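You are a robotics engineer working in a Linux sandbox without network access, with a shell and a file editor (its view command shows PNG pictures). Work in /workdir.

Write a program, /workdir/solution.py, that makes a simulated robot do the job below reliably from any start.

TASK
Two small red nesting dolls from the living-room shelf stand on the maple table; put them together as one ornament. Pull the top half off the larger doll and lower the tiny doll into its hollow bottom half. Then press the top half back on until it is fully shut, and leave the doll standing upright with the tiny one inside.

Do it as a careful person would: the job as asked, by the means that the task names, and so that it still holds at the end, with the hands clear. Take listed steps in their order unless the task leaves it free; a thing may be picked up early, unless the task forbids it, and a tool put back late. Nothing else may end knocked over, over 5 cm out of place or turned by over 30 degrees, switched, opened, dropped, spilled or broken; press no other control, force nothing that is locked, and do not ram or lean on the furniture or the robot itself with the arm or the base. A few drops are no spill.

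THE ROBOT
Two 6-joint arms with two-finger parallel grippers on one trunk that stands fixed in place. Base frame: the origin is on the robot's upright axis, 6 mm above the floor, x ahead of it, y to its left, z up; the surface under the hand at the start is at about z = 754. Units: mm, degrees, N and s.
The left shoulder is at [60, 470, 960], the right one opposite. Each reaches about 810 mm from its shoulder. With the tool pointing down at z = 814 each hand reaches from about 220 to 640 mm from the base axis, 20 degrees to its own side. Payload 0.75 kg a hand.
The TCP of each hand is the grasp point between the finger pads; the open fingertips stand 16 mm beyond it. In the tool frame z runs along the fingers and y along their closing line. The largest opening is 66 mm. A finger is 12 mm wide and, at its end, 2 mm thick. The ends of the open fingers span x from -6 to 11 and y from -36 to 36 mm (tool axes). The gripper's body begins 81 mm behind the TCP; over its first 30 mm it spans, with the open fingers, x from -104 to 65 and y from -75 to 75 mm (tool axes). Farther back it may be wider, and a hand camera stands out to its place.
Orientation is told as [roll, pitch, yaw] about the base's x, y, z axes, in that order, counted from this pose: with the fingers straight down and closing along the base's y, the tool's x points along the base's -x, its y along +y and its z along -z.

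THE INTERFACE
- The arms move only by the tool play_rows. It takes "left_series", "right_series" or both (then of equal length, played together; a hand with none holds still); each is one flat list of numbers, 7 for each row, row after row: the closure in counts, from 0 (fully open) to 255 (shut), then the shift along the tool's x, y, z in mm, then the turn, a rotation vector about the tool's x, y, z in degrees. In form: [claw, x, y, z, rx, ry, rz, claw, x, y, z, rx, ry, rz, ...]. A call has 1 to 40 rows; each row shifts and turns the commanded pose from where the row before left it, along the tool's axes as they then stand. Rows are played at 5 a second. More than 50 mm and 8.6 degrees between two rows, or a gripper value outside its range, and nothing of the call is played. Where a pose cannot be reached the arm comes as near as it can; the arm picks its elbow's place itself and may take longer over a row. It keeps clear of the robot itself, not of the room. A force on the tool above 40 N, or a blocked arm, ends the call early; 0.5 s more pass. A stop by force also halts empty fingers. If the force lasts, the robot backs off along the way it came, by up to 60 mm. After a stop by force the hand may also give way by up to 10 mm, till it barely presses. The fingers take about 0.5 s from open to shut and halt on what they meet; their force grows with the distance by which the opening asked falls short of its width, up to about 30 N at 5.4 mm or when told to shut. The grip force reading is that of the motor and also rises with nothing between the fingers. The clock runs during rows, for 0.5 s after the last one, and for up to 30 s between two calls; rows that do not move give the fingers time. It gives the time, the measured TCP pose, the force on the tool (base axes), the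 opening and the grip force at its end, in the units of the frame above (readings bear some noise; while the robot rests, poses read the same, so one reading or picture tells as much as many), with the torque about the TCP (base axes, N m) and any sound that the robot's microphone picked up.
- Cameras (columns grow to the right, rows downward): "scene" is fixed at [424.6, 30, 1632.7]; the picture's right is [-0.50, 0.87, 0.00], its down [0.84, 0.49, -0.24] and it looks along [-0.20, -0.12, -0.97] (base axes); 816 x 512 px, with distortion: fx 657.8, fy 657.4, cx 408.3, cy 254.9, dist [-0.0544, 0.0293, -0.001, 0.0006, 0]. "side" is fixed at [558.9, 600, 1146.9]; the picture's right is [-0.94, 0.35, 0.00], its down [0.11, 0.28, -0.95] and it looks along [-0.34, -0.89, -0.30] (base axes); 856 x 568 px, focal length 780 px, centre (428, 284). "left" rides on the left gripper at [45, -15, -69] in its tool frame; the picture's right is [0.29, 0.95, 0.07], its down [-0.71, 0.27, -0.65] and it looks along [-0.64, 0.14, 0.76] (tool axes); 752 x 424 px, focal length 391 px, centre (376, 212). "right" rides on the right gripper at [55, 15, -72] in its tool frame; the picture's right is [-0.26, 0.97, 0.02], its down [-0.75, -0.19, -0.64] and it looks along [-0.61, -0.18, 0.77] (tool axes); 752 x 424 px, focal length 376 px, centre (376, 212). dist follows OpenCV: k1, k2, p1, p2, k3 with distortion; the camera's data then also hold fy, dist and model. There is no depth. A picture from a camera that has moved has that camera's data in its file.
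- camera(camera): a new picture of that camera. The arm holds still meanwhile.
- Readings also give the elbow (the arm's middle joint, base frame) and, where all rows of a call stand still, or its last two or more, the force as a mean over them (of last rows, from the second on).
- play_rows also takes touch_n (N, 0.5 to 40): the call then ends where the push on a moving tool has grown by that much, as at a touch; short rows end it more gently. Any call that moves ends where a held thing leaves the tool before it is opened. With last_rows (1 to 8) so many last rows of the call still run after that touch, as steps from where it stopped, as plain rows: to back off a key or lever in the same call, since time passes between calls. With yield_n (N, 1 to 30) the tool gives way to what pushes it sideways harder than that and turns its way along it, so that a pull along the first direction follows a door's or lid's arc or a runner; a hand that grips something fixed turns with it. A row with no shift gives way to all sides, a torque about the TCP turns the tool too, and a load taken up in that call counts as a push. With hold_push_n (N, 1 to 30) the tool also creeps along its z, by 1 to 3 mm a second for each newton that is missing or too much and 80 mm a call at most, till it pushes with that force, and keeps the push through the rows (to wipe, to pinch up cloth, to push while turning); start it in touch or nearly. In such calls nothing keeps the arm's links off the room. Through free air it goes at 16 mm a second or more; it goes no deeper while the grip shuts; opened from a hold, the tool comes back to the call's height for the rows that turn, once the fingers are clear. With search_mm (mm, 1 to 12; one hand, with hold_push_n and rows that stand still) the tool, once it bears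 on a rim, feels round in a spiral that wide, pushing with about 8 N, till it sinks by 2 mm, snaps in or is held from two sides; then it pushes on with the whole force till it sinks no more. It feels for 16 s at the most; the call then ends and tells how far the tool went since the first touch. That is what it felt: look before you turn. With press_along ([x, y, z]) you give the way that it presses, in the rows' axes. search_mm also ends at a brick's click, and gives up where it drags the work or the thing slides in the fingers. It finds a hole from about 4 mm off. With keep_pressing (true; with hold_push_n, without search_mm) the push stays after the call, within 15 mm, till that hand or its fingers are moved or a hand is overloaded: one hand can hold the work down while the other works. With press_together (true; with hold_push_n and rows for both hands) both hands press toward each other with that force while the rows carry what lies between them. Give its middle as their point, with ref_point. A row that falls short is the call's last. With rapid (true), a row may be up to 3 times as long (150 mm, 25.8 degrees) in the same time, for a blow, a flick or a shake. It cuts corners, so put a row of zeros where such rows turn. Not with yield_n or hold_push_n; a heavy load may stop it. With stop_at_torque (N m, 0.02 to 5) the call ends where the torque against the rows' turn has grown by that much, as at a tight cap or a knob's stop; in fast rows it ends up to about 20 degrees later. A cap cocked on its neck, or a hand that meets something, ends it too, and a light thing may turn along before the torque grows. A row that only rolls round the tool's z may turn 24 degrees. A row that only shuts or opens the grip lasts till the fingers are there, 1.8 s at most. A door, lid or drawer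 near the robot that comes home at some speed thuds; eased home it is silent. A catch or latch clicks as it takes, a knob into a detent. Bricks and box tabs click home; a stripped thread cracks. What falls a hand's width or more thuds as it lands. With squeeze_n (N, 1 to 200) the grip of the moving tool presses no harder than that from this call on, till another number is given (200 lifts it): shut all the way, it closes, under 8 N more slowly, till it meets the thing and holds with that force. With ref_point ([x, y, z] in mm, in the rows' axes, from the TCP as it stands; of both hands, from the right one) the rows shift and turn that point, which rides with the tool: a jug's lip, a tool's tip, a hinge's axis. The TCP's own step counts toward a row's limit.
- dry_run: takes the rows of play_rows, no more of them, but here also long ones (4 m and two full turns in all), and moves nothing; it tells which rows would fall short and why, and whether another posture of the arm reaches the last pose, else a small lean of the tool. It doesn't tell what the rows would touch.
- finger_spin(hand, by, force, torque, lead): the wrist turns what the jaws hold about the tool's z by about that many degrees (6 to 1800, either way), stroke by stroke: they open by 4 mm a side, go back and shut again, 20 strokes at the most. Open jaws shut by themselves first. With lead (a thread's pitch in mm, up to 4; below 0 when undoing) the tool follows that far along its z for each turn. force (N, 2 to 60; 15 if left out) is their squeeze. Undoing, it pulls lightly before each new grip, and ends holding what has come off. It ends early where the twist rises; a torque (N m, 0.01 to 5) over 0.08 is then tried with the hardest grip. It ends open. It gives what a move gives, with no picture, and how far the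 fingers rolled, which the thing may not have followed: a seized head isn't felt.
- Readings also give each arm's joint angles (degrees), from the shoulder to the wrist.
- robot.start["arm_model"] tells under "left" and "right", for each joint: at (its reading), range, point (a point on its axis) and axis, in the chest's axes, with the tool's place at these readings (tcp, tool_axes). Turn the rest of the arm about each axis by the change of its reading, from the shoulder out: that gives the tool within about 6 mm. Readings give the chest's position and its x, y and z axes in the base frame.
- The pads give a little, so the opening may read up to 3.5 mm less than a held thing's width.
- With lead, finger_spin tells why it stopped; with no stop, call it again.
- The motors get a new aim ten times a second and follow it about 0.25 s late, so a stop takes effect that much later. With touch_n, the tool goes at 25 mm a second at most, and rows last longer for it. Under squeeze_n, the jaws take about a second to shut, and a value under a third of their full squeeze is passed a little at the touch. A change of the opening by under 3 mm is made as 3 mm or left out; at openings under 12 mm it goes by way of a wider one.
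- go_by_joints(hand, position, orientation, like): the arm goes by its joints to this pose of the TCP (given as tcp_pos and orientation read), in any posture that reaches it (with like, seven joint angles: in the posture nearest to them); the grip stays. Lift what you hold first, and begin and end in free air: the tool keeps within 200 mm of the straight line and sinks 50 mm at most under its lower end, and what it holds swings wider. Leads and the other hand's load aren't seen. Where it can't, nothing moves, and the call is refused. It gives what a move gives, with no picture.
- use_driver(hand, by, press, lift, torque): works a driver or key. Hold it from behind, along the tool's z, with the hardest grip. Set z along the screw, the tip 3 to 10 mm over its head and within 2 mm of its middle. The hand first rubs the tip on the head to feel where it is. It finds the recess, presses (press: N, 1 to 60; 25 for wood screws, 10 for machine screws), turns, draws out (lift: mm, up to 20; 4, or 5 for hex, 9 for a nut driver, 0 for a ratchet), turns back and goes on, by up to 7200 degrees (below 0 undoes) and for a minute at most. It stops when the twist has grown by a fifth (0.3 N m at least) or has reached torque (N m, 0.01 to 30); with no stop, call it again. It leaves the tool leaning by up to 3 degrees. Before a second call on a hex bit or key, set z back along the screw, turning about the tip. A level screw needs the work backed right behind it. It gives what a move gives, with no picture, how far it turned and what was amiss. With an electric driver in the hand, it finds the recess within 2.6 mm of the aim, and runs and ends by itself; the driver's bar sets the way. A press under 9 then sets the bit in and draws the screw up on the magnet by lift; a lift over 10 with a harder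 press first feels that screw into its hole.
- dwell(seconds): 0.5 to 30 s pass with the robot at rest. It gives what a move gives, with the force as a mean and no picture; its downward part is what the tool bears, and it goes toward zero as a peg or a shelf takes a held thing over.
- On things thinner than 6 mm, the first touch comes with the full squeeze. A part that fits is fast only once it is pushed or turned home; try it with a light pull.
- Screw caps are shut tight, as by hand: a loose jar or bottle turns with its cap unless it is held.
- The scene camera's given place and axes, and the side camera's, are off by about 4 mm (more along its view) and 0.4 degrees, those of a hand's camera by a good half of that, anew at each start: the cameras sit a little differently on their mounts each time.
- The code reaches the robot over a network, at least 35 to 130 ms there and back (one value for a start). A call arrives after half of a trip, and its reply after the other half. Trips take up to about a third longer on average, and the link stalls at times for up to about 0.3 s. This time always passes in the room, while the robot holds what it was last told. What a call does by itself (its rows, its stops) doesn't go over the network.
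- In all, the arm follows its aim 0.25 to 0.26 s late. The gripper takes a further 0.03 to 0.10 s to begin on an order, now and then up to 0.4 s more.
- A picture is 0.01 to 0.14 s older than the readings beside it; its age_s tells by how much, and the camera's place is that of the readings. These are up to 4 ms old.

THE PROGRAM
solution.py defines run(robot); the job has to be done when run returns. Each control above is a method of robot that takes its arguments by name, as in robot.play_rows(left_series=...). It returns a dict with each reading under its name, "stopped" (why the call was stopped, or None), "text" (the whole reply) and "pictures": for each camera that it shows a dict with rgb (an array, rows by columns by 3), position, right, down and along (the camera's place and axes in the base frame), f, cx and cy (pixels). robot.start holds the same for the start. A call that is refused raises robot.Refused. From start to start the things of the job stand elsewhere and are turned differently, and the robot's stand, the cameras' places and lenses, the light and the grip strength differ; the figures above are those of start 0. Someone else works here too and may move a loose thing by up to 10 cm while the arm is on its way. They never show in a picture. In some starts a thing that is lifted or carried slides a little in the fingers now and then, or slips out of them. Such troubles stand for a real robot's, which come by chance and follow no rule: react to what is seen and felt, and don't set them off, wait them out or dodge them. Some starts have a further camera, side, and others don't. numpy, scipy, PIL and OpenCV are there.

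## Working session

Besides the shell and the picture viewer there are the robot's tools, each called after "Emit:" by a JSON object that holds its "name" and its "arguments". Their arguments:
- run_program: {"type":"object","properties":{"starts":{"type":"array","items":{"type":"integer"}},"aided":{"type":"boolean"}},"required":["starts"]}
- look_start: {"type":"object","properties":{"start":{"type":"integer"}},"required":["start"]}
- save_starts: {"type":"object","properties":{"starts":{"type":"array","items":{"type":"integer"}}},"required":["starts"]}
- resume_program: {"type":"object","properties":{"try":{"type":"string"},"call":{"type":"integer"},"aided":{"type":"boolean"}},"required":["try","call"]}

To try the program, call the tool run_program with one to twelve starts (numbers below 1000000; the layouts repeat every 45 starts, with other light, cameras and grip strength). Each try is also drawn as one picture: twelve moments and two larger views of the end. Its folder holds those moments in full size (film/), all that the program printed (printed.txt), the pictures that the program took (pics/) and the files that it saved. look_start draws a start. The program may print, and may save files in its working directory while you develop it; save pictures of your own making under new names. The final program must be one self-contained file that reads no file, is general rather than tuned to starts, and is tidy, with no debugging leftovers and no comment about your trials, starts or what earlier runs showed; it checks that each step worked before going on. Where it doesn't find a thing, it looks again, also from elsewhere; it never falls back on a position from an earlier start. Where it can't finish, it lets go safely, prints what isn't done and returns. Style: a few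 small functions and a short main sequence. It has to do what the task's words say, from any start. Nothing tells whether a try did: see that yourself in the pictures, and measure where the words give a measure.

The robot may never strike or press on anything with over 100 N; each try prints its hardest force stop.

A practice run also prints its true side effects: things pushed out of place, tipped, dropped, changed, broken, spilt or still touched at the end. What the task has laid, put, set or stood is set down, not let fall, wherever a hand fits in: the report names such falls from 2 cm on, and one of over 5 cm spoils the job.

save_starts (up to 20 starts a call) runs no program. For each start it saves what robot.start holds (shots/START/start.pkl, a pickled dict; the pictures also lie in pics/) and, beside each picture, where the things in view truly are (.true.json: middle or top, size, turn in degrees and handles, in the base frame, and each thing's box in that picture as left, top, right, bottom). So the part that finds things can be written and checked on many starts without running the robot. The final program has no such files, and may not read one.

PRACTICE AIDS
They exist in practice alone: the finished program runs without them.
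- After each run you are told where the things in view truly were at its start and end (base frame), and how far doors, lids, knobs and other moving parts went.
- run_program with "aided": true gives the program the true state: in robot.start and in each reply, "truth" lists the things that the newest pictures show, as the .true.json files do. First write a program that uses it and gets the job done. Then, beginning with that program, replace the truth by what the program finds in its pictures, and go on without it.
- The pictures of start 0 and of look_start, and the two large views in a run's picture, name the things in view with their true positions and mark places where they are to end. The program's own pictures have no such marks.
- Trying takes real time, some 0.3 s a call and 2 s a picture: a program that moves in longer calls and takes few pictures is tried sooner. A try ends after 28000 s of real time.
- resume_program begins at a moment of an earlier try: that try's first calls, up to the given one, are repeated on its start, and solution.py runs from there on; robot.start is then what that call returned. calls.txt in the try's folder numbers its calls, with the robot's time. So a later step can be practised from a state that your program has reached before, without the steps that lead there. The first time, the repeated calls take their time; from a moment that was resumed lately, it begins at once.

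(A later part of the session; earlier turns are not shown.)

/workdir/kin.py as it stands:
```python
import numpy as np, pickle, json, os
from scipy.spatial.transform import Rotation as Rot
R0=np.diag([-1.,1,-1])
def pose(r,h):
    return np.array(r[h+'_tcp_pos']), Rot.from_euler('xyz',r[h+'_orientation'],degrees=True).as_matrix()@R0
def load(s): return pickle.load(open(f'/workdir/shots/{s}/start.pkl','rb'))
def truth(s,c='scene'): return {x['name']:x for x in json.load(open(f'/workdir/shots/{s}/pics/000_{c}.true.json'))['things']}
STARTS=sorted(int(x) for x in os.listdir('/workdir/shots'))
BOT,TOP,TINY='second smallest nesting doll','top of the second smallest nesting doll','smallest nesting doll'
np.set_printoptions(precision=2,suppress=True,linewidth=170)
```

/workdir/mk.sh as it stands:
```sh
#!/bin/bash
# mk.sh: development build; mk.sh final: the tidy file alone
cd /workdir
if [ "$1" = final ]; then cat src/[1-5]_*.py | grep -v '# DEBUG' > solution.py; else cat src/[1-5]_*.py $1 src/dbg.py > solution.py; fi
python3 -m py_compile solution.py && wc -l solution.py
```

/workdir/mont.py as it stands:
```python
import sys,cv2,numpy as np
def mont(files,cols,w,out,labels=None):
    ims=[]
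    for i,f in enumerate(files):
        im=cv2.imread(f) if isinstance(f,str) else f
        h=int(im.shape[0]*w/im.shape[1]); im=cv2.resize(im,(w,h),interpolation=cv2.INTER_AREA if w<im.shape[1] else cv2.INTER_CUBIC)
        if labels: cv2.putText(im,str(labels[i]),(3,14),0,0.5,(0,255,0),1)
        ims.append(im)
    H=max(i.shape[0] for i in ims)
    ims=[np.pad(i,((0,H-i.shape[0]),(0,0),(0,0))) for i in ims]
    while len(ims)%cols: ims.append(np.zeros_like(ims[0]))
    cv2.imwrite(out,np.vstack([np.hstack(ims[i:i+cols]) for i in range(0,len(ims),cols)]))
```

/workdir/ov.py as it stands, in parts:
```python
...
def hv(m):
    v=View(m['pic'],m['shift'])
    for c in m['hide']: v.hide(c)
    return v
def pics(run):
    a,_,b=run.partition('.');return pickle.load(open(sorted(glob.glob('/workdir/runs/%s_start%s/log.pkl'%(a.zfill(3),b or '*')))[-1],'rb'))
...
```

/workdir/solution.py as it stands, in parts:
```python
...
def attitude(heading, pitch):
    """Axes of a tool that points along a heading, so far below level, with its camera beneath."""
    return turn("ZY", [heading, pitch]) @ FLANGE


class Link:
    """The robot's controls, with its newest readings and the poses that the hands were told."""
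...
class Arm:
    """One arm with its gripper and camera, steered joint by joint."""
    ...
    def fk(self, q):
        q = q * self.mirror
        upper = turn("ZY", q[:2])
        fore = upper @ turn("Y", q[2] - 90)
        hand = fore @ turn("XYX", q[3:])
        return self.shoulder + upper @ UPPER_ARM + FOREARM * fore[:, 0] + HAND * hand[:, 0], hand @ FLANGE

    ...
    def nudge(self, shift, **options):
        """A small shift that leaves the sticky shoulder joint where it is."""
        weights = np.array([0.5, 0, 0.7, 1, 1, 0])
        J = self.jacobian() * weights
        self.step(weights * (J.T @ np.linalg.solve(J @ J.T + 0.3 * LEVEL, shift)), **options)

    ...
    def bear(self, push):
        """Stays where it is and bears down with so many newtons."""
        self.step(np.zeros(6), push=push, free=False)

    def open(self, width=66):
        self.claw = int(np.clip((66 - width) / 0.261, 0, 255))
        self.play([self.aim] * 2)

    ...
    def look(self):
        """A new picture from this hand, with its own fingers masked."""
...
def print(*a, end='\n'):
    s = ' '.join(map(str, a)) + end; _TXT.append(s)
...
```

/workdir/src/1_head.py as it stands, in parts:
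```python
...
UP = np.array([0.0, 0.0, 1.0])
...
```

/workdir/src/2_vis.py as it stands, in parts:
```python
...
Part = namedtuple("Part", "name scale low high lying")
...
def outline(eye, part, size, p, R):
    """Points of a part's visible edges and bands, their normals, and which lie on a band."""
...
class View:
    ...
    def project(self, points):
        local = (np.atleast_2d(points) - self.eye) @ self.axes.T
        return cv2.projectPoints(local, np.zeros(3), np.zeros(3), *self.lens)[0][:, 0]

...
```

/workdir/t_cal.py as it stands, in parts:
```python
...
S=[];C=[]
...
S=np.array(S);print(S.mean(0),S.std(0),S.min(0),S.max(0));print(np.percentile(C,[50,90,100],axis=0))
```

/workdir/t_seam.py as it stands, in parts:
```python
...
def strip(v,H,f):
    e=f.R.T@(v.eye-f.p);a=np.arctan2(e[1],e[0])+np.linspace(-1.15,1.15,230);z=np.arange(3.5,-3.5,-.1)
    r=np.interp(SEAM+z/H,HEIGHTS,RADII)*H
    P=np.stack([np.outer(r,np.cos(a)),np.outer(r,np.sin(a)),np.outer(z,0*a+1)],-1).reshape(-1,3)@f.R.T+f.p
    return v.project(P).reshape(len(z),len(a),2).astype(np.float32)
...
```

Emit:
{"name": "run_program", "arguments": {"starts": [36,37,38,39,40,41,42,43,44], "aided": true}}

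```text
start 36: the program ran to its end; ended at 592 s after 546 calls; force stops 3, the hardest at 40 N; side effects: none; picture: runs/054_start36/film.png
truly, at the start (base frame, mm): second smallest nesting doll middle [447.0, 138.0, 769.0], turned 101.0 degrees; smallest nesting doll middle [528.0, 13.0, 773.0], turned -7.0 degrees; top of the second smallest nesting doll middle [447.0, 138.0, 794.0], turned 101.0 degrees; tumbler middle [603.0, 444.0, 801.0], turned 57.0 degrees; tea timer middle [673.0, 294.0, 818.0], turned 53.0 degrees; teaspoon middle [688.0, 450.0, 762.0], turned 91.0 degrees; poetry book middle [622.0, -121.0, 788.0], turned 63.0 degrees; travel book middle [622.0, -121.0, 767.0], turned 76.0 degrees; mug middle [622.0, 609.0, 803.0], turned -155.0 degrees; sugar bowl lid middle [823.0, 460.0, 831.0], turned 106.0 degrees
truly, at the end (base frame, mm): second smallest nesting doll middle [448.0, 137.0, 769.0], turned 111.0 degrees; smallest nesting doll middle [447.0, 137.0, 777.0], turned 14.0 degrees; top of the second smallest nesting doll middle [448.0, 137.0, 794.0], turned 55.0 degrees; tumbler middle [603.0, 444.0, 801.0], turned 57.0 degrees; poetry book middle [622.0, -121.0, 788.0], turned 63.0 degrees; tea timer middle [673.0, 294.0, 818.0], turned 53.0 degrees; travel book middle [622.0, -121.0, 767.0], turned 76.0 degrees
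(right hand): the force on the tool passed its limit at 40 N (the readings are from after the stop); Trouble: stopped in row 2 (right hand): the force on the tool passed its limit at 40 N (the readings are from after the stop); Trouble: stopped in row 4 (right hand): the force on the tool passed its limit at 40 N (the readings are from after the stop); snap 561.6; Done: the doll stands shut, with the tiny one inside.

start 37: the program ran to its end; ended at 237 s after 180 calls; force stops 0; side effects: none; picture: runs/054_start37/film.png
truly, at the start (base frame, mm): second smallest nesting doll middle [484.0, 90.0, 769.0], turned 88.0 degrees; smallest nesting doll middle [487.0, -65.0, 773.0], turned -89.0 degrees; top of the second smallest nesting doll middle [484.0, 90.0, 796.0], turned 88.0 degrees; tumbler middle [555.0, 390.0, 800.0], turned 142.0 degrees
truly, at the end (base frame, mm): second smallest nesting doll middle [485.0, 91.0, 769.0], turned 85.0 degrees; smallest nesting doll middle [486.0, 92.0, 777.0], turned -94.0 degrees; top of the second smallest nesting doll middle [485.0, 91.0, 796.0], turned 85.0 degrees; tumbler middle [555.0, 390.0, 800.0], turned 142.0 degrees; poetry book middle [632.0, -238.0, 787.0], turned 41.0 degrees; travel book middle [632.0, -238.0, 766.0], turned 54.0 degrees; tea timer middle [706.0, 266.0, 817.0], turned 98.0 degrees
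pop 68.4; snap 206.3; Done: the doll stands shut, with the tiny one inside.

start 38: the program ran to its end; ended at 284 s after 241 calls; force stops 0; side effects: none; picture: runs/054_start38/film.png
truly, at the start (base frame, mm): second smallest nesting doll middle [519.0, 63.0, 779.0], turned 84.0 degrees; smallest nesting doll middle [397.0, -38.0, 783.0], turned -52.0 degrees; top of the second smallest nesting doll middle [519.0, 63.0, 806.0], turned 84.0 degrees; poetry book middle [665.0, -246.0, 798.0], turned 82.0 degrees; travel book middle [665.0, -246.0, 777.0], turned 95.0 degrees
truly, at the end (base frame, mm): second smallest nesting doll middle [521.0, 64.0, 779.0], turned 85.0 degrees; smallest nesting doll middle [523.0, 64.0, 788.0], turned -11.0 degrees; top of the second smallest nesting doll middle [521.0, 64.0, 806.0], turned 86.0 degrees; tumbler middle [626.0, 349.0, 811.0], turned 129.0 degrees; poetry book middle [665.0, -246.0, 798.0], turned 82.0 degrees; travel book middle [665.0, -246.0, 777.0], turned 95.0 degrees
pop 72.9; snap 247.1; Done: the doll stands shut, with the tiny one inside.

start 39: the program ran to its end; ended at 311 s after 234 calls; force stops 0; side effects: none; picture: runs/054_start39/film.png
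truly, at the start (base frame, mm): second smallest nesting doll middle [423.0, 1.0, 775.0], turned 106.0 degrees; smallest nesting doll middle [380.0, 9.0, 780.0], turned 28.0 degrees; top of the second smallest nesting doll middle [423.0, 1.0, 802.0], turned 106.0 degrees; tumbler middle [551.0, 258.0, 807.0], turned 97.0 degrees; poetry book middle [582.0, -264.0, 794.0], turned 99.0 degrees; travel book middle [582.0, -264.0, 773.0], turned 112.0 degrees; tea timer middle [675.0, 108.0, 824.0], turned 139.0 degrees
truly, at the end (base frame, mm): second smallest nesting doll middle [435.0, 1.0, 775.0], turned 96.0 degrees; smallest nesting doll middle [434.0, 0.0, 784.0], turned 106.0 degrees; tumbler middle [551.0, 258.0, 807.0], turned 97.0 degrees; poetry book middle [582.0, -264.0, 794.0], turned 99.0 degrees; travel book middle [582.0, -264.0, 773.0], turned 112.0 degrees; top of the second smallest nesting doll middle [435.0, 1.0, 802.0], turned 101.0 degrees; mug middle [586.0, 426.0, 809.0], turned -149.0 degrees; mug middle [573.0, 568.0, 809.0], turned -167.0 degrees; tea timer middle [675.0, 108.0, 824.0], turned 139.0 degrees
pop 70.1; Trouble: the right camera does not show the tiny doll where it should be; snap 265.7; Done: the doll stands shut, with the tiny one inside.

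start 40: the program ran to its end; ended at 371 s after 327 calls; force stops 0; side effects: none; picture: runs/054_start40/film.png
truly, at the start (base frame, mm): second smallest nesting doll middle [443.0, 40.0, 766.0], turned 77.0 degrees; smallest nesting doll middle [323.0, -89.0, 770.0], turned 34.0 degrees; top of the second smallest nesting doll middle [443.0, 40.0, 792.0], turned 77.0 degrees; tumbler middle [505.0, 374.0, 799.0], turned 101.0 degrees; tea timer middle [648.0, 194.0, 815.0], turned 51.0 degrees
truly, at the end (base frame, mm): second smallest nesting doll middle [443.0, 40.0, 766.0], turned 76.0 degrees; smallest nesting doll middle [443.0, 39.0, 774.0], turned 36.0 degrees; tumbler middle [505.0, 374.0, 799.0], turned 101.0 degrees; top of the second smallest nesting doll middle [443.0, 40.0, 792.0], turned 77.0 degrees; tea timer middle [648.0, 194.0, 815.0], turned 51.0 degrees; poetry book middle [673.0, -304.0, 786.0], turned 103.0 degrees; travel book middle [673.0, -304.0, 765.0], turned 116.0 degrees
pop 39.5; Trouble: the fingers have gripped the seam; snap 51.6; pop 111.7; snap 338.0; Done: the doll stands shut, with the tiny one inside.

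start 41: the program ran to its end; ended at 273 s after 236 calls; force stops 0; side effects: none; picture: runs/054_start41/film.png
truly, at the start (base frame, mm): second smallest nesting doll middle [500.0, -28.0, 776.0], turned 92.0 degrees; smallest nesting doll middle [504.0, -209.0, 780.0], turned -12.0 degrees; top of the second smallest nesting doll middle [500.0, -28.0, 802.0], turned 92.0 degrees; poetry book middle [623.0, -300.0, 796.0], turned 35.0 degrees; travel book middle [623.0, -301.0, 775.0], turned 48.0 degrees
truly, at the end (base frame, mm): second smallest nesting doll middle [497.0, -29.0, 776.0], turned 90.0 degrees; smallest nesting doll middle [497.0, -29.0, 784.0], turned -14.0 degrees; top of the second smallest nesting doll middle [497.0, -29.0, 802.0], turned 93.0 degrees; poetry book middle [625.0, -302.0, 796.0], turned 35.0 degrees; travel book middle [623.0, -301.0, 775.0], turned 48.0 degrees; tumbler middle [670.0, 273.0, 809.0], turned 125.0 degrees; mug middle [679.0, 395.0, 810.0], turned 141.0 degrees
pop 65.1; snap 241.1; Done: the doll stands shut, with the tiny one inside.

start 42: the program ran to its end; ended at 419 s after 396 calls; force stops 0; side effects: none; picture: runs/054_start42/film.png
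truly, at the start (base frame, mm): second smallest nesting doll middle [473.0, 44.0, 777.0], turned 70.0 degrees; smallest nesting doll middle [341.0, 25.0, 781.0], turned -109.0 degrees; top of the second smallest nesting doll middle [473.0, 44.0, 802.0], turned 70.0 degrees; tumbler middle [648.0, 382.0, 809.0], turned 144.0 degrees; tea timer middle [725.0, 185.0, 826.0], turned 86.0 degrees; poetry book middle [615.0, -314.0, 796.0], turned 32.0 degrees; travel book middle [615.0, -314.0, 775.0], turned 45.0 degrees; mug middle [666.0, 492.0, 811.0], turned 156.0 degrees
truly, at the end (base frame, mm): second smallest nesting doll middle [473.0, 44.0, 777.0], turned 63.0 degrees; smallest nesting doll middle [473.0, 43.0, 784.0], turned -103.0 degrees; top of the second smallest nesting doll middle [473.0, 44.0, 803.0], turned 70.0 degrees; poetry book middle [615.0, -314.0, 796.0], turned 32.0 degrees; travel book middle [615.0, -314.0, 775.0], turned 45.0 degrees; tumbler middle [648.0, 382.0, 809.0], turned 144.0 degrees
pop 42.4; Trouble: the fingers have gripped the seam; snap 54.7; pop 119.9; Done: the doll stands shut, with the tiny one inside.

start 43: the program ran to its end; ended at 303 s after 240 calls; force stops 0; side effects: none; picture: runs/054_start43/film.png
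truly, at the start (base frame, mm): second smallest nesting doll middle [445.0, 18.0, 769.0], turned 88.0 degrees; smallest nesting doll middle [485.0, -66.0, 773.0], turned 37.0 degrees; top of the second smallest nesting doll middle [445.0, 18.0, 794.0], turned 88.0 degrees; tea timer middle [674.0, 206.0, 819.0], turned 39.0 degrees; tumbler middle [618.0, 355.0, 802.0], turned 99.0 degrees; poetry book middle [628.0, -328.0, 789.0], turned 63.0 degrees; travel book middle [628.0, -328.0, 768.0], turned 76.0 degrees; mug middle [635.0, 455.0, 804.0], turned -161.0 degrees
truly, at the end (base frame, mm): second smallest nesting doll middle [448.0, 20.0, 769.0], turned 96.0 degrees; smallest nesting doll middle [447.0, 22.0, 777.0], turned 41.0 degrees; top of the second smallest nesting doll middle [448.0, 20.0, 794.0], turned 90.0 degrees; poetry book middle [628.0, -328.0, 789.0], turned 63.0 degrees; tumbler middle [618.0, 355.0, 802.0], turned 99.0 degrees; travel book middle [628.0, -328.0, 768.0], turned 76.0 degrees; tea timer middle [674.0, 206.0, 819.0], turned 39.0 degrees; mug middle [635.0, 455.0, 804.0], turned -161.0 degrees
pop 47.7; Trouble: the fingers have gripped the seam; snap 270.9; Done: the doll stands shut, with the tiny one inside.

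start 44: the program ran to its end; ended at 266 s after 225 calls; force stops 0; side effects: none; picture: runs/054_start44/film.png
truly, at the start (base frame, mm): second smallest nesting doll middle [476.0, 67.0, 766.0], turned 108.0 degrees; smallest nesting doll middle [497.0, -44.0, 770.0], turned 145.0 degrees; top of the second smallest nesting doll middle [476.0, 67.0, 791.0], turned 108.0 degrees; tumbler middle [600.0, 347.0, 798.0], turned 114.0 degrees; tea timer middle [702.0, 238.0, 815.0], turned 49.0 degrees; poetry book middle [618.0, -274.0, 785.0], turned 83.0 degrees; travel book middle [618.0, -273.0, 764.0], turned 96.0 degrees
truly, at the end (base frame, mm): second smallest nesting doll middle [475.0, 67.0, 766.0], turned 109.0 degrees; smallest nesting doll middle [475.0, 66.0, 773.0], turned 144.0 degrees; top of the second smallest nesting doll middle [475.0, 67.0, 791.0], turned 110.0 degrees; tumbler middle [600.0, 347.0, 798.0], turned 114.0 degrees; poetry book middle [618.0, -274.0, 785.0], turned 83.0 degrees; travel book middle [618.0, -273.0, 764.0], turned 96.0 degrees; tea timer middle [702.0, 238.0, 815.0], turned 49.0 degrees
pop 75.1; snap 235.3; Done: the doll stands shut, with the tiny one inside.
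```

```bash
cd /workdir && ./L 54.42 | grep -A100 'hover 5' | sed 's/sma\[[^]]*\]/sma/' | cut -c1-150 | tail -48; grep -h "snap\|click" runs/054_start42/*.txt | head; ls runs/054_start42
```

```text
 H [1.0 2.4 2.3] [0 -3] 0.65 0.57 W [-3.0 5.8 7.2] [1 -2] 0.72 0.49 = [0.1 -0.3 3.2] sec[474,44,779]/0 sma/0 top[474,44,806]/2
 H [1.3 2.8 2.2] [0 -3] 0.54 0.49 W [-2.1 4.9 6.2] [2 -2] 0.78 0.49 = [0.2 -0.1 2.9] sec[473,44,778]/1 sma/1 top[473,45,805]/2
 > hover 5.4 0.8
 H [1.2 2.6 2.2] [0 -3] 0.53 0.49 W [-1.2 3.5 4.7] [1 -2] 0.81 0.48 = [0.3 0.3 2.6] sec[473,45,778]/1 sma/1 top[473,45,805]/2
 H [-1.4 -0.7 3.8] [-2 0] 0.57 0.52 W [-3.2 4.0 8.6] [0 0] 0.77 0.49 = [-1.0 -0.8 5.0] sec[473,44,778]/1 sma/1 top[472,44,807]/1
 H [-0.4 0.3 4.6] [-2 0] 0.57 0.56 W [-1.6 3.2 8.1] [1 0] 0.78 0.48 = [-0.2 -0.0 5.5] sec[473,44,778]/1 sma/1 top[473,45,808]/0
 > press
 H [0.7 1.5 2.7] [-1 -3] 0.62 0.52 W [-3.1 5.5 8.1] [1 -1] 0.69 0.46 = [0.1 -0.8 3.7] sec[474,44,778]/2 sma/2 top[474,44,806]/2
 H [1.1 2.9 2.0] [-1 -2] 0.56 0.52 W [-2.9 5.7 7.1] [1 -1] 0.75 0.45 = [0.1 -0.2 2.9] sec[473,44,778]/2 sma/2 top[474,45,805]/1
 H [0.4 1.5 1.5] [-1 -2] 0.59 0.50 W [-2.3 5.1 6.2] [1 -1] 0.74 0.47 = [0.1 -0.0 2.4] sec[473,44,777]/2 sma/2 top[473,45,804]/2
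 > hover 5.4 0.8
 H [0.4 1.3 1.6] [-1 -2] 0.61 0.50 W [-2.5 5.4 6.5] [1 -1] 0.80 0.47 = [0.2 -0.2 2.5] sec[473,44,777]/2 sma/2 top[474,45,804]/2
 H [-0.3 1.4 3.6] [0 -1] 0.62 0.53 W [-0.2 1.5 4.9] [3 -1] 0.72 0.50 = [-0.1 0.9 4.1] sec[474,44,778]/2 sma/2 top[474,45,807]/1
 H [0.9 0.9 5.1] [0 0] 0.54 0.56 W [0.2 1.1 6.0] [1 -1] 0.74 0.53 = [0.7 0.1 5.3] sec[474,44,778]/2 sma/2 top[474,45,808]/1
 > press
 H [0.9 0.6 2.3] [-1 -2] 0.64 0.51 W [-1.6 3.7 5.6] [2 -2] 0.74 0.48 = [0.6 -0.4 2.8] sec[473,44,777]/2 sma/2 top[473,45,805]/2
 H [1.4 3.1 2.4] [0 -3] 0.53 0.51 W [-2.9 5.6 7.0] [2 -1] 0.74 0.44 = [0.2 -0.2 3.0] sec[473,44,777]/2 sma/2 top[473,45,805]/2
 H [1.3 2.6 2.0] [0 -3] 0.55 0.52 W [-2.7 5.3 6.4] [2 -1] 0.73 0.43 = [0.3 -0.2 2.6] sec[472,45,777]/2 sma/2 top[472,45,804]/2
 > hover 5.4 0.8
 H [1.6 3.3 2.0] [-1 -3] 0.51 0.51 W [-2.3 5.0 6.0] [2 0] 0.73 0.43 = [0.3 0.0 2.5] sec[472,45,777]/2 sma/2 top[472,46,804]/2
 H [-1.5 0.3 3.5] [-3 -1] 0.51 0.54 W [-3.3 4.6 8.1] [1 0] 0.70 0.43 = [-1.2 -0.0 4.5] sec[473,44,777]/2 sma/2 top[472,46,807]/2
 H [-0.2 1.1 4.3] [-2 -2] 0.55 0.58 W [-0.4 2.2 5.6] [1 -1] 0.73 0.48 = [0.0 1.2 4.6] sec[473,44,777]/2 sma/2 top[473,46,807]/2
 H [0.6 0.8 5.4] [-2 -3] 0.51 0.53 W [-0.5 1.4 7.1] [0 -3] 0.81 0.56 = [0.3 -0.1 5.8] sec[473,44,777]/2 sma/2 top[473,44,808]/2
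 > press
 H [1.0 2.2 2.6] [-1 -3] 0.57 0.53 W [-3.0 5.6 8.0] [1 -2] 0.78 0.44 = [0.2 -0.5 3.5] sec[474,43,777]/2 sma/2 top[474,44,805]/3
 H [1.3 2.7 2.6] [0 -3] 0.54 0.52 W [-2.5 5.1 7.1] [1 -2] 0.75 0.46 = [0.3 -0.2 3.2] sec[473,44,777]/2 sma/2 top[473,45,805]/3
 H [0.2 1.0 1.8] [0 -3] 0.60 0.49 W [-2.6 5.3 7.1] [1 -2] 0.79 0.44 = [0.1 -0.1 2.8] sec[473,44,777]/2 sma/2 top[473,45,804]/3
 > hover 5.4 0.8
 H [1.6 2.9 2.2] [0 -3] 0.52 0.48 W [-2.4 5.0 6.9] [1 -2] 0.72 0.40 = [0.5 -0.3 2.9] sec[473,44,777]/2 sma/2 top[473,45,804]/3
 H [-1.2 -1.4 3.4] [-2 0] 0.54 0.53 W [-0.5 0.6 5.6] [0 -1] 0.74 0.53 = [-0.3 -0.3 4.2] sec[473,44,777]/2 sma/2 top[473,45,807]/0
 > press
 H [0.9 2.1 2.5] [-1 -2] 0.55 0.50 W [-2.9 5.4 7.8] [1 -1] 0.73 0.41 = [0.2 -0.4 3.3] sec[473,44,777]/1 sma/1 top[473,45,805]/2
 H [-0.1 0.6 2.2] [-1 -2] 0.64 0.51 W [-1.2 3.0 5.2] [1 -2] 0.77 0.45 = [0.1 0.2 2.8] sec[473,44,777]/1 sma/1 top[473,45,804]/2
 H [-0.3 0.4 1.9] [-1 -2] 0.56 0.47 W [-2.8 5.2 7.2] [0 -2] 0.77 0.39 = [-0.3 0.4 1.9] sec[473,44,777]/1 sma/1 top[473,45,804]/2
 H [0.9 2.0 1.8] [-1 -3] 0.50 0.45 W [-2.5 5.0 6.5] [0 -1] 0.75 0.39 = [0.2 -0.2 2.5] sec[473,44,777]/1 sma/1 top[473,45,804]/2
 > hover 5.4 0.8
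 H [-0.2 0.2 1.4] [-1 -2] 0.57 0.48 W [-2.6 5.1 6.6] [0 -1] 0.84 0.41 = [0.0 -0.3 2.3] sec[473,44,777]/1 sma/1 top[473,45,803]/2
 H [-0.5 -0.7 4.4] [-1 0] 0.52 0.54 W [-0.7 0.5 6.2] [1 -1] 0.72 0.54 = [-0.2 -0.6 4.9] sec[473,44,777]/2 sma/2 top[473,44,807]/0
 > press
 H [0.2 0.9 2.3] [1 -1] 0.58 0.50 W [-0.5 1.3 4.0] [1 -2] 0.79 0.48 = [0.1 -0.0 2.7] sec[473,44,777]/2 sma/2 top[474,44,805]/1
 H [1.2 2.4 2.6] [1 -2] 0.61 0.51 W [-0.8 2.0 4.5] [2 -3] 0.81 0.44 = [0.3 0.1 2.9] sec[473,44,777]/2 sma/2 top[474,44,805]/2
 H [0.8 0.4 1.6] [1 -1] 0.60 0.51 W [-0.9 2.4 4.4] [4 -2] 0.75 0.38 = [0.7 0.2 1.6] sec[473,44,777]/2 sma/2 top[473,44,804]/2
 H [1.0 0.6 1.2] [0 -2] 0.61 0.48 W [-1.8 3.7 5.1] [2 -3] 0.73 0.38 = [0.9 0.3 1.2] sec[473,44,777]/2 sma/2 top[473,44,803]/2
 H [1.0 0.7 1.3] [1 -2] 0.60 0.47 W [-0.8 1.8 2.8] [3 -2] 0.71 0.37 = [0.7 0.0 1.2] sec[473,44,777]/1 sma/1 top[473,44,803]/2
 crack 0.15
 crack 0.13
 crack 0.21
Done: the doll stands shut,with the tiny one inside.
  HEARD snap 54.7
pop 42.4; Trouble: the fingers have gripped the seam; snap 54.7; pop 119.9; Done: the doll stands shut, with the tiny one inside.
calls.txt
film
film.png
log.pkl
log.txt
pics
printed.txt
solution.py
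```

```bash
cd /workdir && ./L 54.36 | grep -v '^ H \[' | cut -c1-110 | head -70
```

```text
 > find larger doll tiny doll
 survey [446 135 24] [522 12 17] [516 -27 14] lar [445 134] tin [521 11]
 plan 1.5 right [445.5 135.0 760.0] 65 -85
 > take right larger doll [445.5 135.0 760.0] 65
 caliper right 30.7 H 54.9
 light larger doll -1.1
 took H 54.9 w 29.0 bias [-0.8 6.5 -6.2]
 > take left larger doll [445.5 135.0 760.0] -85
 HEARD pop 64.4
 light larger doll 0.0
 took H 54.9 w 30.2 bias [2.6 0.0 -3.8]
 > pull
 survey [522 11 16] [516 -27 13] tin [522 10]
 > set_down [355.5 135.0 760.0] 45
 > carry [354.7 141.5 753.8] 45 48
 > find tiny doll
 survey [356 135 22] [522 12 17] [516 -27 14] tin [521 11] top [355 135]
 > take right tiny doll [521.7 11.5 760.0] 65
 light tiny doll -0.7
 took H 54.9 w 18.8 bias [4.8 4.4 -7.2]
 > bring 18
 lean [2.2 -0.7 0.1] 0.76 sec[447,137,769]/0 sma[530,12,773]/0 top[362,137,770]/0
 > carry [449.6 93.6 753.9] 65 44.8
 > hover 8 1.5
 sink room 10.1 short -0.0
 head 0.16
 > find top half
 survey [356 135 22] top [355 134]
 > take right top half [355.6 134.8 760.0] 45
 light top half -1.4
 took H 54.9 w 28.7 bias [0.2 7.8 -5.6]
 > bring 24
 lean [3.3 0.3 0.1] 0.79 sec[448,137,769]/1 sma[448,138,777]/1 top[361,137,770]/0
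 > carry [449.8 94.6 752.5] 65 44.8
 > hover 21 2.5
 > hover 5.4 0.8
Trouble: stopped in row 2 (right hand): the force on the tool passed its limit at 40 N (the readings are from 
 > recover
 survey [516 -27 14]
 > set_down [490.5 57.0 760.0] 70
 > carry [490.7 64.8 754.4] 70 48
Trouble: stopped in row 2 (right hand): the force on the tool passed its limit at 40 N (the readings are from 
 > recover
 survey
 > set_down [490.5 57.0 760.0] 70
 > carry [490.7 64.8 754.4] 70 48
 > find top half
 survey [485 64 24] [516 -27 14] top [484 63]
 > take right top half [485.0 63.5 760.0] 35
 light top half -2.6
 took H 54.9 w 27.5 bias [5.1 7.6 -5.1]
 > bring 24
 lean [1.5 1.3 0.1] 0.68 sec[447,136,770]/5 sma[446,137,778]/5 top[494,65,770]/0
 > carry [448.8 90.7 754.0] 65 44.8
 > hover 21 2.5
 > hover 5.4 0.8
 > press
 > hover 5.4 0.8
Trouble: stopped in row 4 (right hand): the force on the tool passed its limit at 40 N (the readings are from 
 > recover
 survey [516 -27 14]
 > set_down [490.5 57.0 760.0] 70
 > carry [495.7 64.6 754.9] 70 48
 > find top half
 survey [487 63 24] [516 -27 14] top [486 63]
 > take left top half [487.0 63.2 760.0] 25
 light top half -1.4
 took H 54.9 w 29.0 bias [16.1 8.4 -5.4]
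 > carry [437.7 209.1 754.6] -70 48
 > take right bottom half [445.5 135.0 760.0] 80
```

```bash
cd /workdir && cat br.py | head -30; grep -n "took\|held" runs/054_start42/log.txt | awk 'NR<6 || /took/' | cut -c1-100; grep held runs/054_start42/log.txt | tail -3; grep -B3 crack runs/054_start42/log.txt | grep pic; tail -60 runs/054_start42/log.txt | grep '\. r' | head -5 | cut -c1-140
```

```text
from ov import *
ims=[[],[],[]];L=[]
for spec in sys.argv[1:]:
    run,_,sel=spec.partition('@');M=pics(run)
    for i in eval('np.r_[%s]'%sel):
        m=M[i];v=hv(m);f=m['fits'][0];U=v.project(outline(v.eye,Part(*f[0]),f[1],*f[5][1:])[0]);c=(U.min(0)+U.max(0))/2;r=int(np.ptp(U,axis=0).max()*.62)
        cut=lambda im:cv2.resize(cv2.getRectSubPix(im,(2*r,2*r),tuple(map(float,c)))[::-1,::-1],(400,400),interpolation=cv2.INTER_CUBIC)
        im=np.log(np.float32(m['pic']['rgb'][...,::-1])+5);a=cut(np.uint8(np.clip((im-2.7)/2.2,0,1)*255));ims[0].append(a)
        ims[1].append(cv2.cvtColor(cut(np.uint8(np.clip((v.redness+.1)/.7,0,1)*255)),cv2.COLOR_GRAY2BGR));L.append('%s %d'%(run,i))
        for u in U: cv2.circle(a,tuple(map(int,(200-(u-c)*200/r))),1,(0,255,0),-1)
mont(ims[0]+ims[1],len(L),390,'pics/m.png',L+L)
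53:   took H 53.8 w 28.7 bias [-5.1 -4.1 -2.2]
93:   took H 53.8 w 28.3 bias [-6.2 -3.2 -2.3]
114:   took H 53.8 w 31.1 bias [-2.8 -1.3  2.8]
119:      . held [12.3  0.7 17.0] [ 0.8 -0.4] 28.0
126:      . held [12.2  0.6 18.9] [-0.5 -0.3] 28.0
191:   took H 53.8 w 17.1 bias [-0.6 -8.3 -0.6]
271:   took H 53.8 w 28.3 bias [ 6.0 -7.8 -2.3]
      . held [11.6  0.3 18.3] [-1.1 -7.0] 28.3
      . held [11.7  0.3 18.5] [-1.2 -6.9] 28.0
      . held [26.8 -0.9 37.0] [-1.9 -7.4] 28.3
      . pic 148 sec[473, 44, 777]/1 sma[472, 43, 785]/1 top[473, 44, 803]/2
      . pic 149 sec[473, 44, 777]/1 sma[472, 43, 785]/1 top[473, 44, 803]/2
      . pic 150 sec[473, 44, 777]/0 sma[473, 43, 784]/0 top[473, 44, 803]/2
      . r 390.0 [471.5  36.5 783.9] lead [-0.0 -0.7 -0.1  1.0 -0.1 -0.8] w 43.0 F [-4 -3 -1]
      . r 392.8 [471.6  36.6 784.0] lead [-0.0 -0.7 -0.1  1.1 -0.1 -0.8] w 57.0 F [ 2  3 -1]
      . r 395.2 [466.4  16.4 805.9] lead [-0.1 -1.9  0.6  1.1  0.1 -1.3] w 57.0 F [ 14  14 -10]
      . r 396.9 [462.8  -1.5 843.8] lead [-0.2 -2.3  1.2  0.7  0.0 -0.8] w 57.0 F [ 13  12 -11]
      . r 413.1 [462.1  -1.3 887.6] lead [ 0.0 -2.0 -0.3 -0.7 -0.0  0.8] w 57.0 F [ 0  1 -9]
```

```bash
cd /workdir && cat > zz.py <<'EOF'
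from ov import *
ims=[];L=[]
for spec in sys.argv[1:]:
    run,_,sel=spec.partition('@');M=pics(run)
    for i in eval('np.r_[%s]'%sel):
        m=M[i];v=hv(m);f=m['fits'][0];c=v.project(f[5][1]+(25*UP if f[0][0]=='larger doll' else 0))[0];r=150
        cut=lambda im:cv2.resize(cv2.getRectSubPix(im,(2*r,2*r),tuple(map(float,c)))[::-1,::-1],(500,500),interpolation=cv2.INTER_CUBIC)
        im=np.log(np.float32(m['pic']['rgb'][...,::-1])+5);a=cut(np.uint8(np.clip((im-2.7)/2.4,0,1)*255));ims.append(a);L.append('%s %d'%(run,i))
        for f in m['fits'][:2]:
            for u in v.project(outline(v.eye,Part(*f[0]),f[1],*f[5][1:])[0]): cv2.circle(a,tuple(map(int,(250-(u-c)*250/r))),0,(0,255,0),-1)
mont(ims,min(len(L),3),500,'pics/m.png',L)
EOF
python3 zz.py 54.42@147,148,150
```

```text
(no output)
```

View /workdir/pics/m.png

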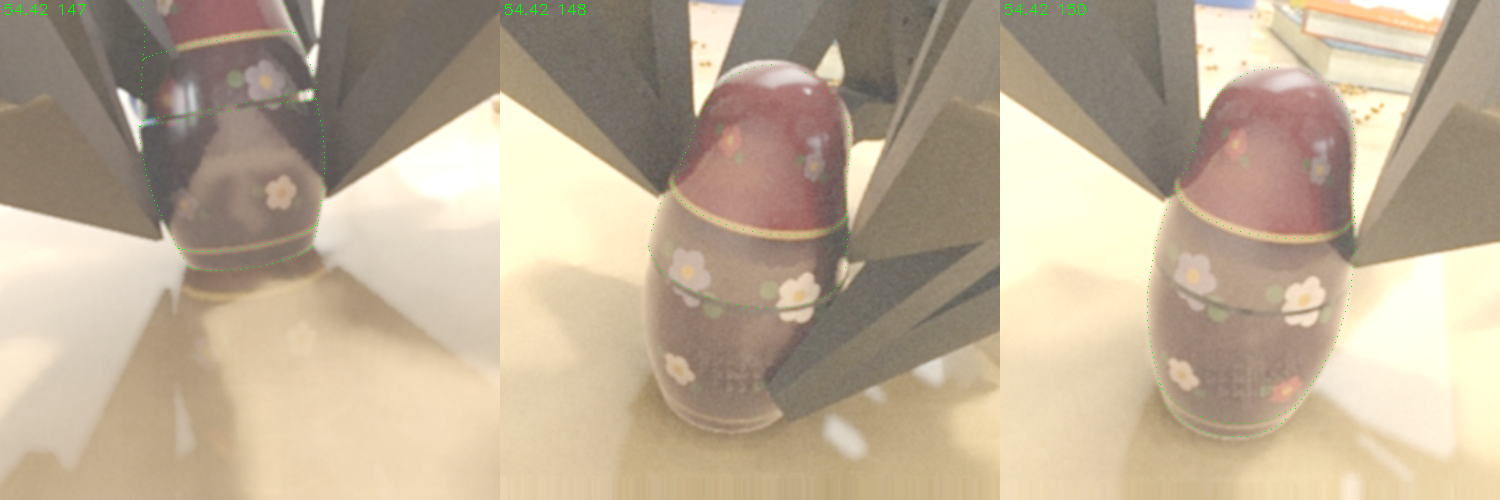

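```bash
cd /workdir && ./L 54.36 'hover 5.4' 16 | grep -v fit; ./L 54.36 'carry .490' 16 | grep -v fit; grep -A12 "crack 0.13" runs/054_start42/log.txt | cut -c1-120; awk '$2>376 && $2<392' runs/054_start42/calls.txt | tr '\n' ';'
```

```text
 > hover 5.4 0.8
 . pic 45 sec[448,137,769]/1 sma[448,138,777]/1 top[447,138,815]/1
 . pic 46 sec[448,137,769]/1 sma[448,138,777]/1 top[447,138,815]/1
 . held [12.5 -0.5 17.5] [0.2 1.0] 28.7
 H [0.7 -1.7 21.4] [1 1] 0.59 0.77 W [-0.5 -0.5 21.4] [-1 1] 0.89 0.68 = [0.1 0.2 21.1] sec[448,137,769]/1 sma[448,138,777]/1 top[447,138,815]/1
 . r 174.5 [443.1 138.0 804.3] w 28.7 F [5 7 4]
 . r 175.5 [443.3 139.1 808.1] w 28.7 F [-13 -20 -1]
 . r 176.4 [443.0 139.8 807.8] w 28.7 F [12 16 -2]
 . r 177.4 [441.4 138.2 803.3] w 28.7 F [13 18 -4]
 . r 178.6 [442.4 138.7 805.4] w 28.7 F [-11 -14 0]
 . r 179.5 [442.7 138.1 804.4] w 28.7 F [14 17 -3]
 . pic 47 sec[448,137,769]/1 sma[448,138,777]/1 top[448,137,799]/1
 . pic 48 sec[448,137,769]/1 sma[448,138,777]/1 top[448,137,799]/1
 > carry [490.7 64.8 754.4] 70 48
 . r 205.1 [445.7 140.0 829.7] w 28.4 F [13 19 -8]
 . r 206.0 [443.9 138.0 829.3] w 28.4 F [-8 -12 0]
Trouble: stopped in row 2 (right hand): the force on the tool passed its limit at 40 N (the readings are from after the stop); the commanded pose is now the measured one
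 > recover
 . pic 54 sec[447,136,770]/5 sma[446,138,778]/5 top[447,135,824]/3
 survey
 > set_down [490.5 57.0 760.0] 70
 > carry [490.7 64.8 754.4] 70 48
 . r 207.8 [442.2 134.9 817.7] w 28.4 F [18 25 -2]
 . r 208.7 [444.1 138.6 827.9] w 28.4 F [-19 -28 2]
 . r 210.9 [490.3 64.0 826.6] w 28.4 F [21 24 -8]
 . pic 55 sec[447,136,770]/5 sma[446,138,778]/5 top[493,61,821]/3
 . held [13.4 -0.2 17.8] [-0.2 -8.3] 28.4
 . r 212.9 [488.9 65.0 785.7] w 28.4 F [-19 -20 6]
   crack 0.13
      . r 390.0 [471.5  36.5 783.9] lead [-0.0 -0.7 -0.1  1.0 -0.1 -0.8] w 43.0 F [-4 -3 -1]
      . l 391.2 [468.0  43.4 804.4] lead [ 0.1 -0.7  0.2  0.5 -0.1 -0.4] w 28.3 F [ 5 -3 -3]
      . r 392.8 [471.6  36.6 784.0] lead [-0.0 -0.7 -0.1  1.1 -0.1 -0.8] w 57.0 F [ 2  3 -1]
      . r 395.2 [466.4  16.4 805.9] lead [-0.1 -1.9  0.6  1.1  0.1 -1.3] w 57.0 F [ 14  14 -10]
      . r 396.9 [462.8  -1.5 843.8] lead [-0.2 -2.3  1.2  0.7  0.0 -0.8] w 57.0 F [ 13  12 -11]
      . pic 150 sec[473, 44, 777]/0 sma[473, 43, 784]/0 top[473, 44, 803]/2
      . fit larger doll 0.70 [470.7  43.3 758.8] moved [-0.6 -0.1  0.3] tilt [ 2.3 -1.9] H 53.8
      . held [26.8 -0.9 37.0] [-1.9 -7.4] 28.3
   crack 0.21
      . l 398.5 [468.2  43.4 804.5] lead [ 0.0 -0.7  0.2  0.6 -0.0 -0.5] w 42.3 F [ 6 -4 -2]
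      . l 400.9 [463.2  56.6 835.8] lead [-0.2 -1.9  0.8  1.2 -0.2 -1.0] w 42.3 F [ 13 -12  -9]
      . l 402.7 [457.6  70.5 882.3] lead [-0.2 -1.8  0.4  0.5 -0.0 -0.4] w 42.3 F [ 13 -12  -7]
362 376.9 s play_rows;363 377.9 s play_rows;364 378.0 s camera;365 378.2 s camera;366 379.9 s play_rows;367 380.0 s camera;368 380.1 s camera;369 381.8 s play_rows;370 381.9 s camera;371 382.0 s camera;372 383.7 s play_rows;373 383.9 s camera;374 384.1 s camera;375 385.9 s play_rows;376 386.0 s camera;377 386.1 s camera;378 387.0 s camera;379 388.5 s play_rows;380 388.6 s camera;381 390.0 s play_rows;382 391.2 s play_rows;
```

```bash
cd /workdir && python3 - <<'EOF'
import re,glob,numpy as np
import solution as S
for f in sorted(glob.glob('runs/05[34]*/log.txt')+glob.glob('runs/047*/log.txt')):
    T=open(f).read()
    m=re.search(r' plan (\S+) (\w+) \[(.*)\] (\S+) (\S+)',T)
    p=np.array(list(map(float,m.group(3).split()))); w=m.group(2)[0]
    o=[]
    for a,hd,pt in ((w,float(m.group(4)),44),('lr'[w=='l'],float(m.group(5)),36)):
        R=S.attitude(hd,pt); sh=np.array([60,470*(1 if a=='l' else -1),960])
        far=np.linalg.norm(p+20*S.UP-R@S.TIP-S.HAND*R[:,2]-sh)
        F=[np.linalg.norm(list(map(float,x.split()))[:2]) for x in re.findall(r'\. %s .* F \[(.*)\]'%a,T)]
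        o.append('%s %d:%d'%(a,far,np.percentile(F,97)))
    print(f[5:16].strip('/'),m.group(1),*o,end=' | ')
EOF
cat t_plan.py
cat > x_lift.py <<'EOF'

def run(robot):
    Arm.calibrate = lambda s: np.zeros(3)
    link = Link(robot, lambda s: None)
    w, h = Arm(link, "left"), Arm(link, "right")
    w.claw = 255; h.claw = 90
    link.aims = dict(left=w.fk(w.joints + [.1, -.7, .2, .5, -.1, -.4]))
    w.sag = np.array([.1, -.7, .2, .5, -.1, -.4]); w.practice[:] = 9
    w.look()
    p, R = w.pos, w.axes
    w.nudge(5 * UP); w.look()
    w.nudge(p - w.pos, free=False); w.look()
    for f in range(5, 26, 5):
        w.bear(f); w.look()
    w.bear(0)
    w.nudge(5 * UP); w.look()
EOF
./mk.sh x_lift.py
```

```text
047_start14 1.4 r 456:17 l 424:15 | 047_start18 1.1 r 545:27 l 473:18 | 047_start20 1.5 r 505:19 l 484:18 | 047_start22 1.6 r 501:21 l 400:13 | 047_start23 1.6 r 475:20 l 430:13 | 047_start26 1.1 r 528:19 l 426:15 | 047_start33 13.1 r 471:15 l 555:22 | 047_start8 1.8 r 448:15 l 477:16 | 053_start27 1.7 r 554:27 l 510:24 | 053_start28 2.2 r 532:22 l 363:12 | 053_start29 1.1 r 467:18 l 473:15 | 053_start30 1.1 r 556:22 l 376:13 | 053_start31 2.6 l 414:19 r 571:26 | 053_start32 1.5 r 533:25 l 440:13 | 053_start34 1.7 r 481:17 l 561:27 | 053_start35 1.4 r 485:22 l 436:14 | 054_start36 1.5 r 570:33 l 408:24 | 054_start37 1.2 r 562:25 l 470:15 | 054_start38 1.1 r 558:26 l 504:17 | 054_start39 9.3 r 514:20 l 431:14 | 054_start40 1.2 r 512:22 l 428:16 | 054_start41 1.1 r 498:19 l 523:20 | 054_start42 1.1 l 471:17 r 512:21 | 054_start43 1.3 r 493:17 l 437:16 | 054_start44 1.2 r 540:23 l 453:13 | import kin,time,sys
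for f in ('1_head','2_vis','3_arm','4_plan','5_job'): exec(''.join(l for l in open('src/%s.py'%f) if '# DEBUG' not in l))
Arm.calibrate=lambda s:np.zeros(3)
def gap(a,b): return (norm(a[:, None, :2] - b[:, :2], axis=2) - a[:, 2:] - b[:, 2]).min()
for s in (map(int,sys.argv[1:]) if sys.argv[1:] else range(45)):
    class Rb:
        start=kin.load(s)
        def camera(camera): return Rb.start
    J=Job(Rb);t=kin.truth(s);d,y=[np.r_[t[k]['centre'][:2],760] for k in (kin.BOT,kin.TINY)];t0=time.time();P=make_plan(J.arms,d,y,MEETING_PLACES)
    J.adopt(P);J.home=d;J.places={TINY:y,CUP:P.place,TOP:P.place};J.note_halves(True);J.holder.part=CUP;J.worker.part=TOP;J.survey=lambda v:None
    J.set_down=lambda p,h:J.places.update({TOP:p})
    ht=J.put_aside();sp=J.places[TOP];c,h=J.heading_for(TINY,y,P.heading)
    print(s,'%.1f'%P.cost,P.worker.name[0],'' if P.place is d else P.place[:2],P.heading,P.holder_heading,'| top',(sp-d)[:2].astype(int),ht,'%.1f'%J.heading_for(TOP,sp)[0],'gap %d'%gap(footprint(sp,ht,HAND_AT_TABLE),J.others(TOP)),
      '| tiny',(y-d)[:2].astype(int),'%.1f %d'%(J.heading_for(TINY,y)[0],h),'gap %d'%gap(footprint(y,h,HAND_AT_TABLE),J.others(TINY)),'turn %.1f'%plan_in_turn(J.arms,P.place,y).cost)
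1312 solution.py
```

Emit:
{"name": "resume_program", "arguments": {"try": "054_start42", "call": 382, "aided": true}}

```text
start 42: the program ran to its end; ended at 402 s after 18 calls; force stops 0; side effects: nesting doll is still touched; nesting doll/cap is still touched; picture: runs/055_start42/film.png
truly, at the start (base frame, mm): second smallest nesting doll middle [473.0, 44.0, 777.0], turned 70.0 degrees; smallest nesting doll middle [341.0, 25.0, 781.0], turned -109.0 degrees; top of the second smallest nesting doll middle [473.0, 44.0, 802.0], turned 70.0 degrees; tumbler middle [648.0, 382.0, 809.0], turned 144.0 degrees; tea timer middle [725.0, 185.0, 826.0], turned 86.0 degrees; poetry book middle [615.0, -314.0, 796.0], turned 32.0 degrees; travel book middle [615.0, -314.0, 775.0], turned 45.0 degrees; mug middle [666.0, 492.0, 811.0], turned 156.0 degrees
truly, at the end (base frame, mm): second smallest nesting doll middle [472.0, 47.0, 781.0], turned 61.0 degrees; smallest nesting doll middle [471.0, 46.0, 789.0], turned -104.0 degrees; top of the second smallest nesting doll middle [472.0, 47.0, 806.0], turned 59.0 degrees; tea timer middle [725.0, 185.0, 826.0], turned 86.0 degrees; tumbler middle [648.0, 382.0, 809.0], turned 144.0 degrees; poetry book middle [615.0, -314.0, 796.0], turned 32.0 degrees; travel book middle [615.0, -314.0, 775.0], turned 45.0 degrees; wooden tray middle [915.0, -14.0, 794.0], turned 87.0 degrees
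snap 397.2
```

```bash
cd /workdir && cat runs/055_start42/log.txt | sed 's/lead \[[^]]*\]//; s/  */ /g'
```

```text
 . pic 0 sec[473, 44, 777]/0 sma[473, 43, 784]/0 top[473, 44, 803]/2
 . l 392.4 [467.3 44.1 806.9] w 28.3 F [-6 4 -3]
 . pic 1 sec[473, 44, 777]/0 sma[473, 44, 784]/0 top[472, 45, 806]/1
 . l 393.6 [467.0 43.6 804.9] w 28.3 F [ 9 -6 -2]
 . pic 2 sec[473, 44, 777]/1 sma[472, 44, 785]/1 top[472, 44, 804]/2
 . l 394.8 [466.5 44.0 804.4] w 28.3 F [ 0 -1 4]
 . pic 3 sec[473, 44, 777]/2 sma[472, 44, 785]/2 top[471, 45, 803]/2
 . l 395.9 [466.5 44.3 803.9] w 28.3 F [ 3 -1 11]
 . pic 4 sec[472, 45, 776]/1 sma[472, 44, 784]/1 top[471, 45, 803]/2
 HEARD snap 397.2
 . l 397.2 [466.0 44.9 802.7] w 28.3 F [ 0 0 16]
 . pic 5 sec[472, 46, 776]/2 sma[471, 45, 784]/2 top[471, 46, 801]/2
 . l 398.3 [466.0 45.4 802.0] w 28.3 F [ 0 0 25]
 . pic 6 sec[472, 46, 776]/1 sma[471, 45, 784]/1 top[471, 46, 802]/1
 . l 399.5 [465.7 48.0 796.4] w 29.4 F [ 6 -3 29]
 . pic 7 sec[471, 47, 777]/1 sma[471, 46, 785]/1 top[471, 47, 802]/1
 . l 400.9 [465.6 47.9 796.0] w 29.0 F [1 0 1]
 . l 401.9 [466.8 48.0 800.2] w 29.0 F [-8 5 0]
 . pic 8 sec[472, 47, 781]/1 sma[471, 46, 789]/1 top[472, 47, 806]/2
```

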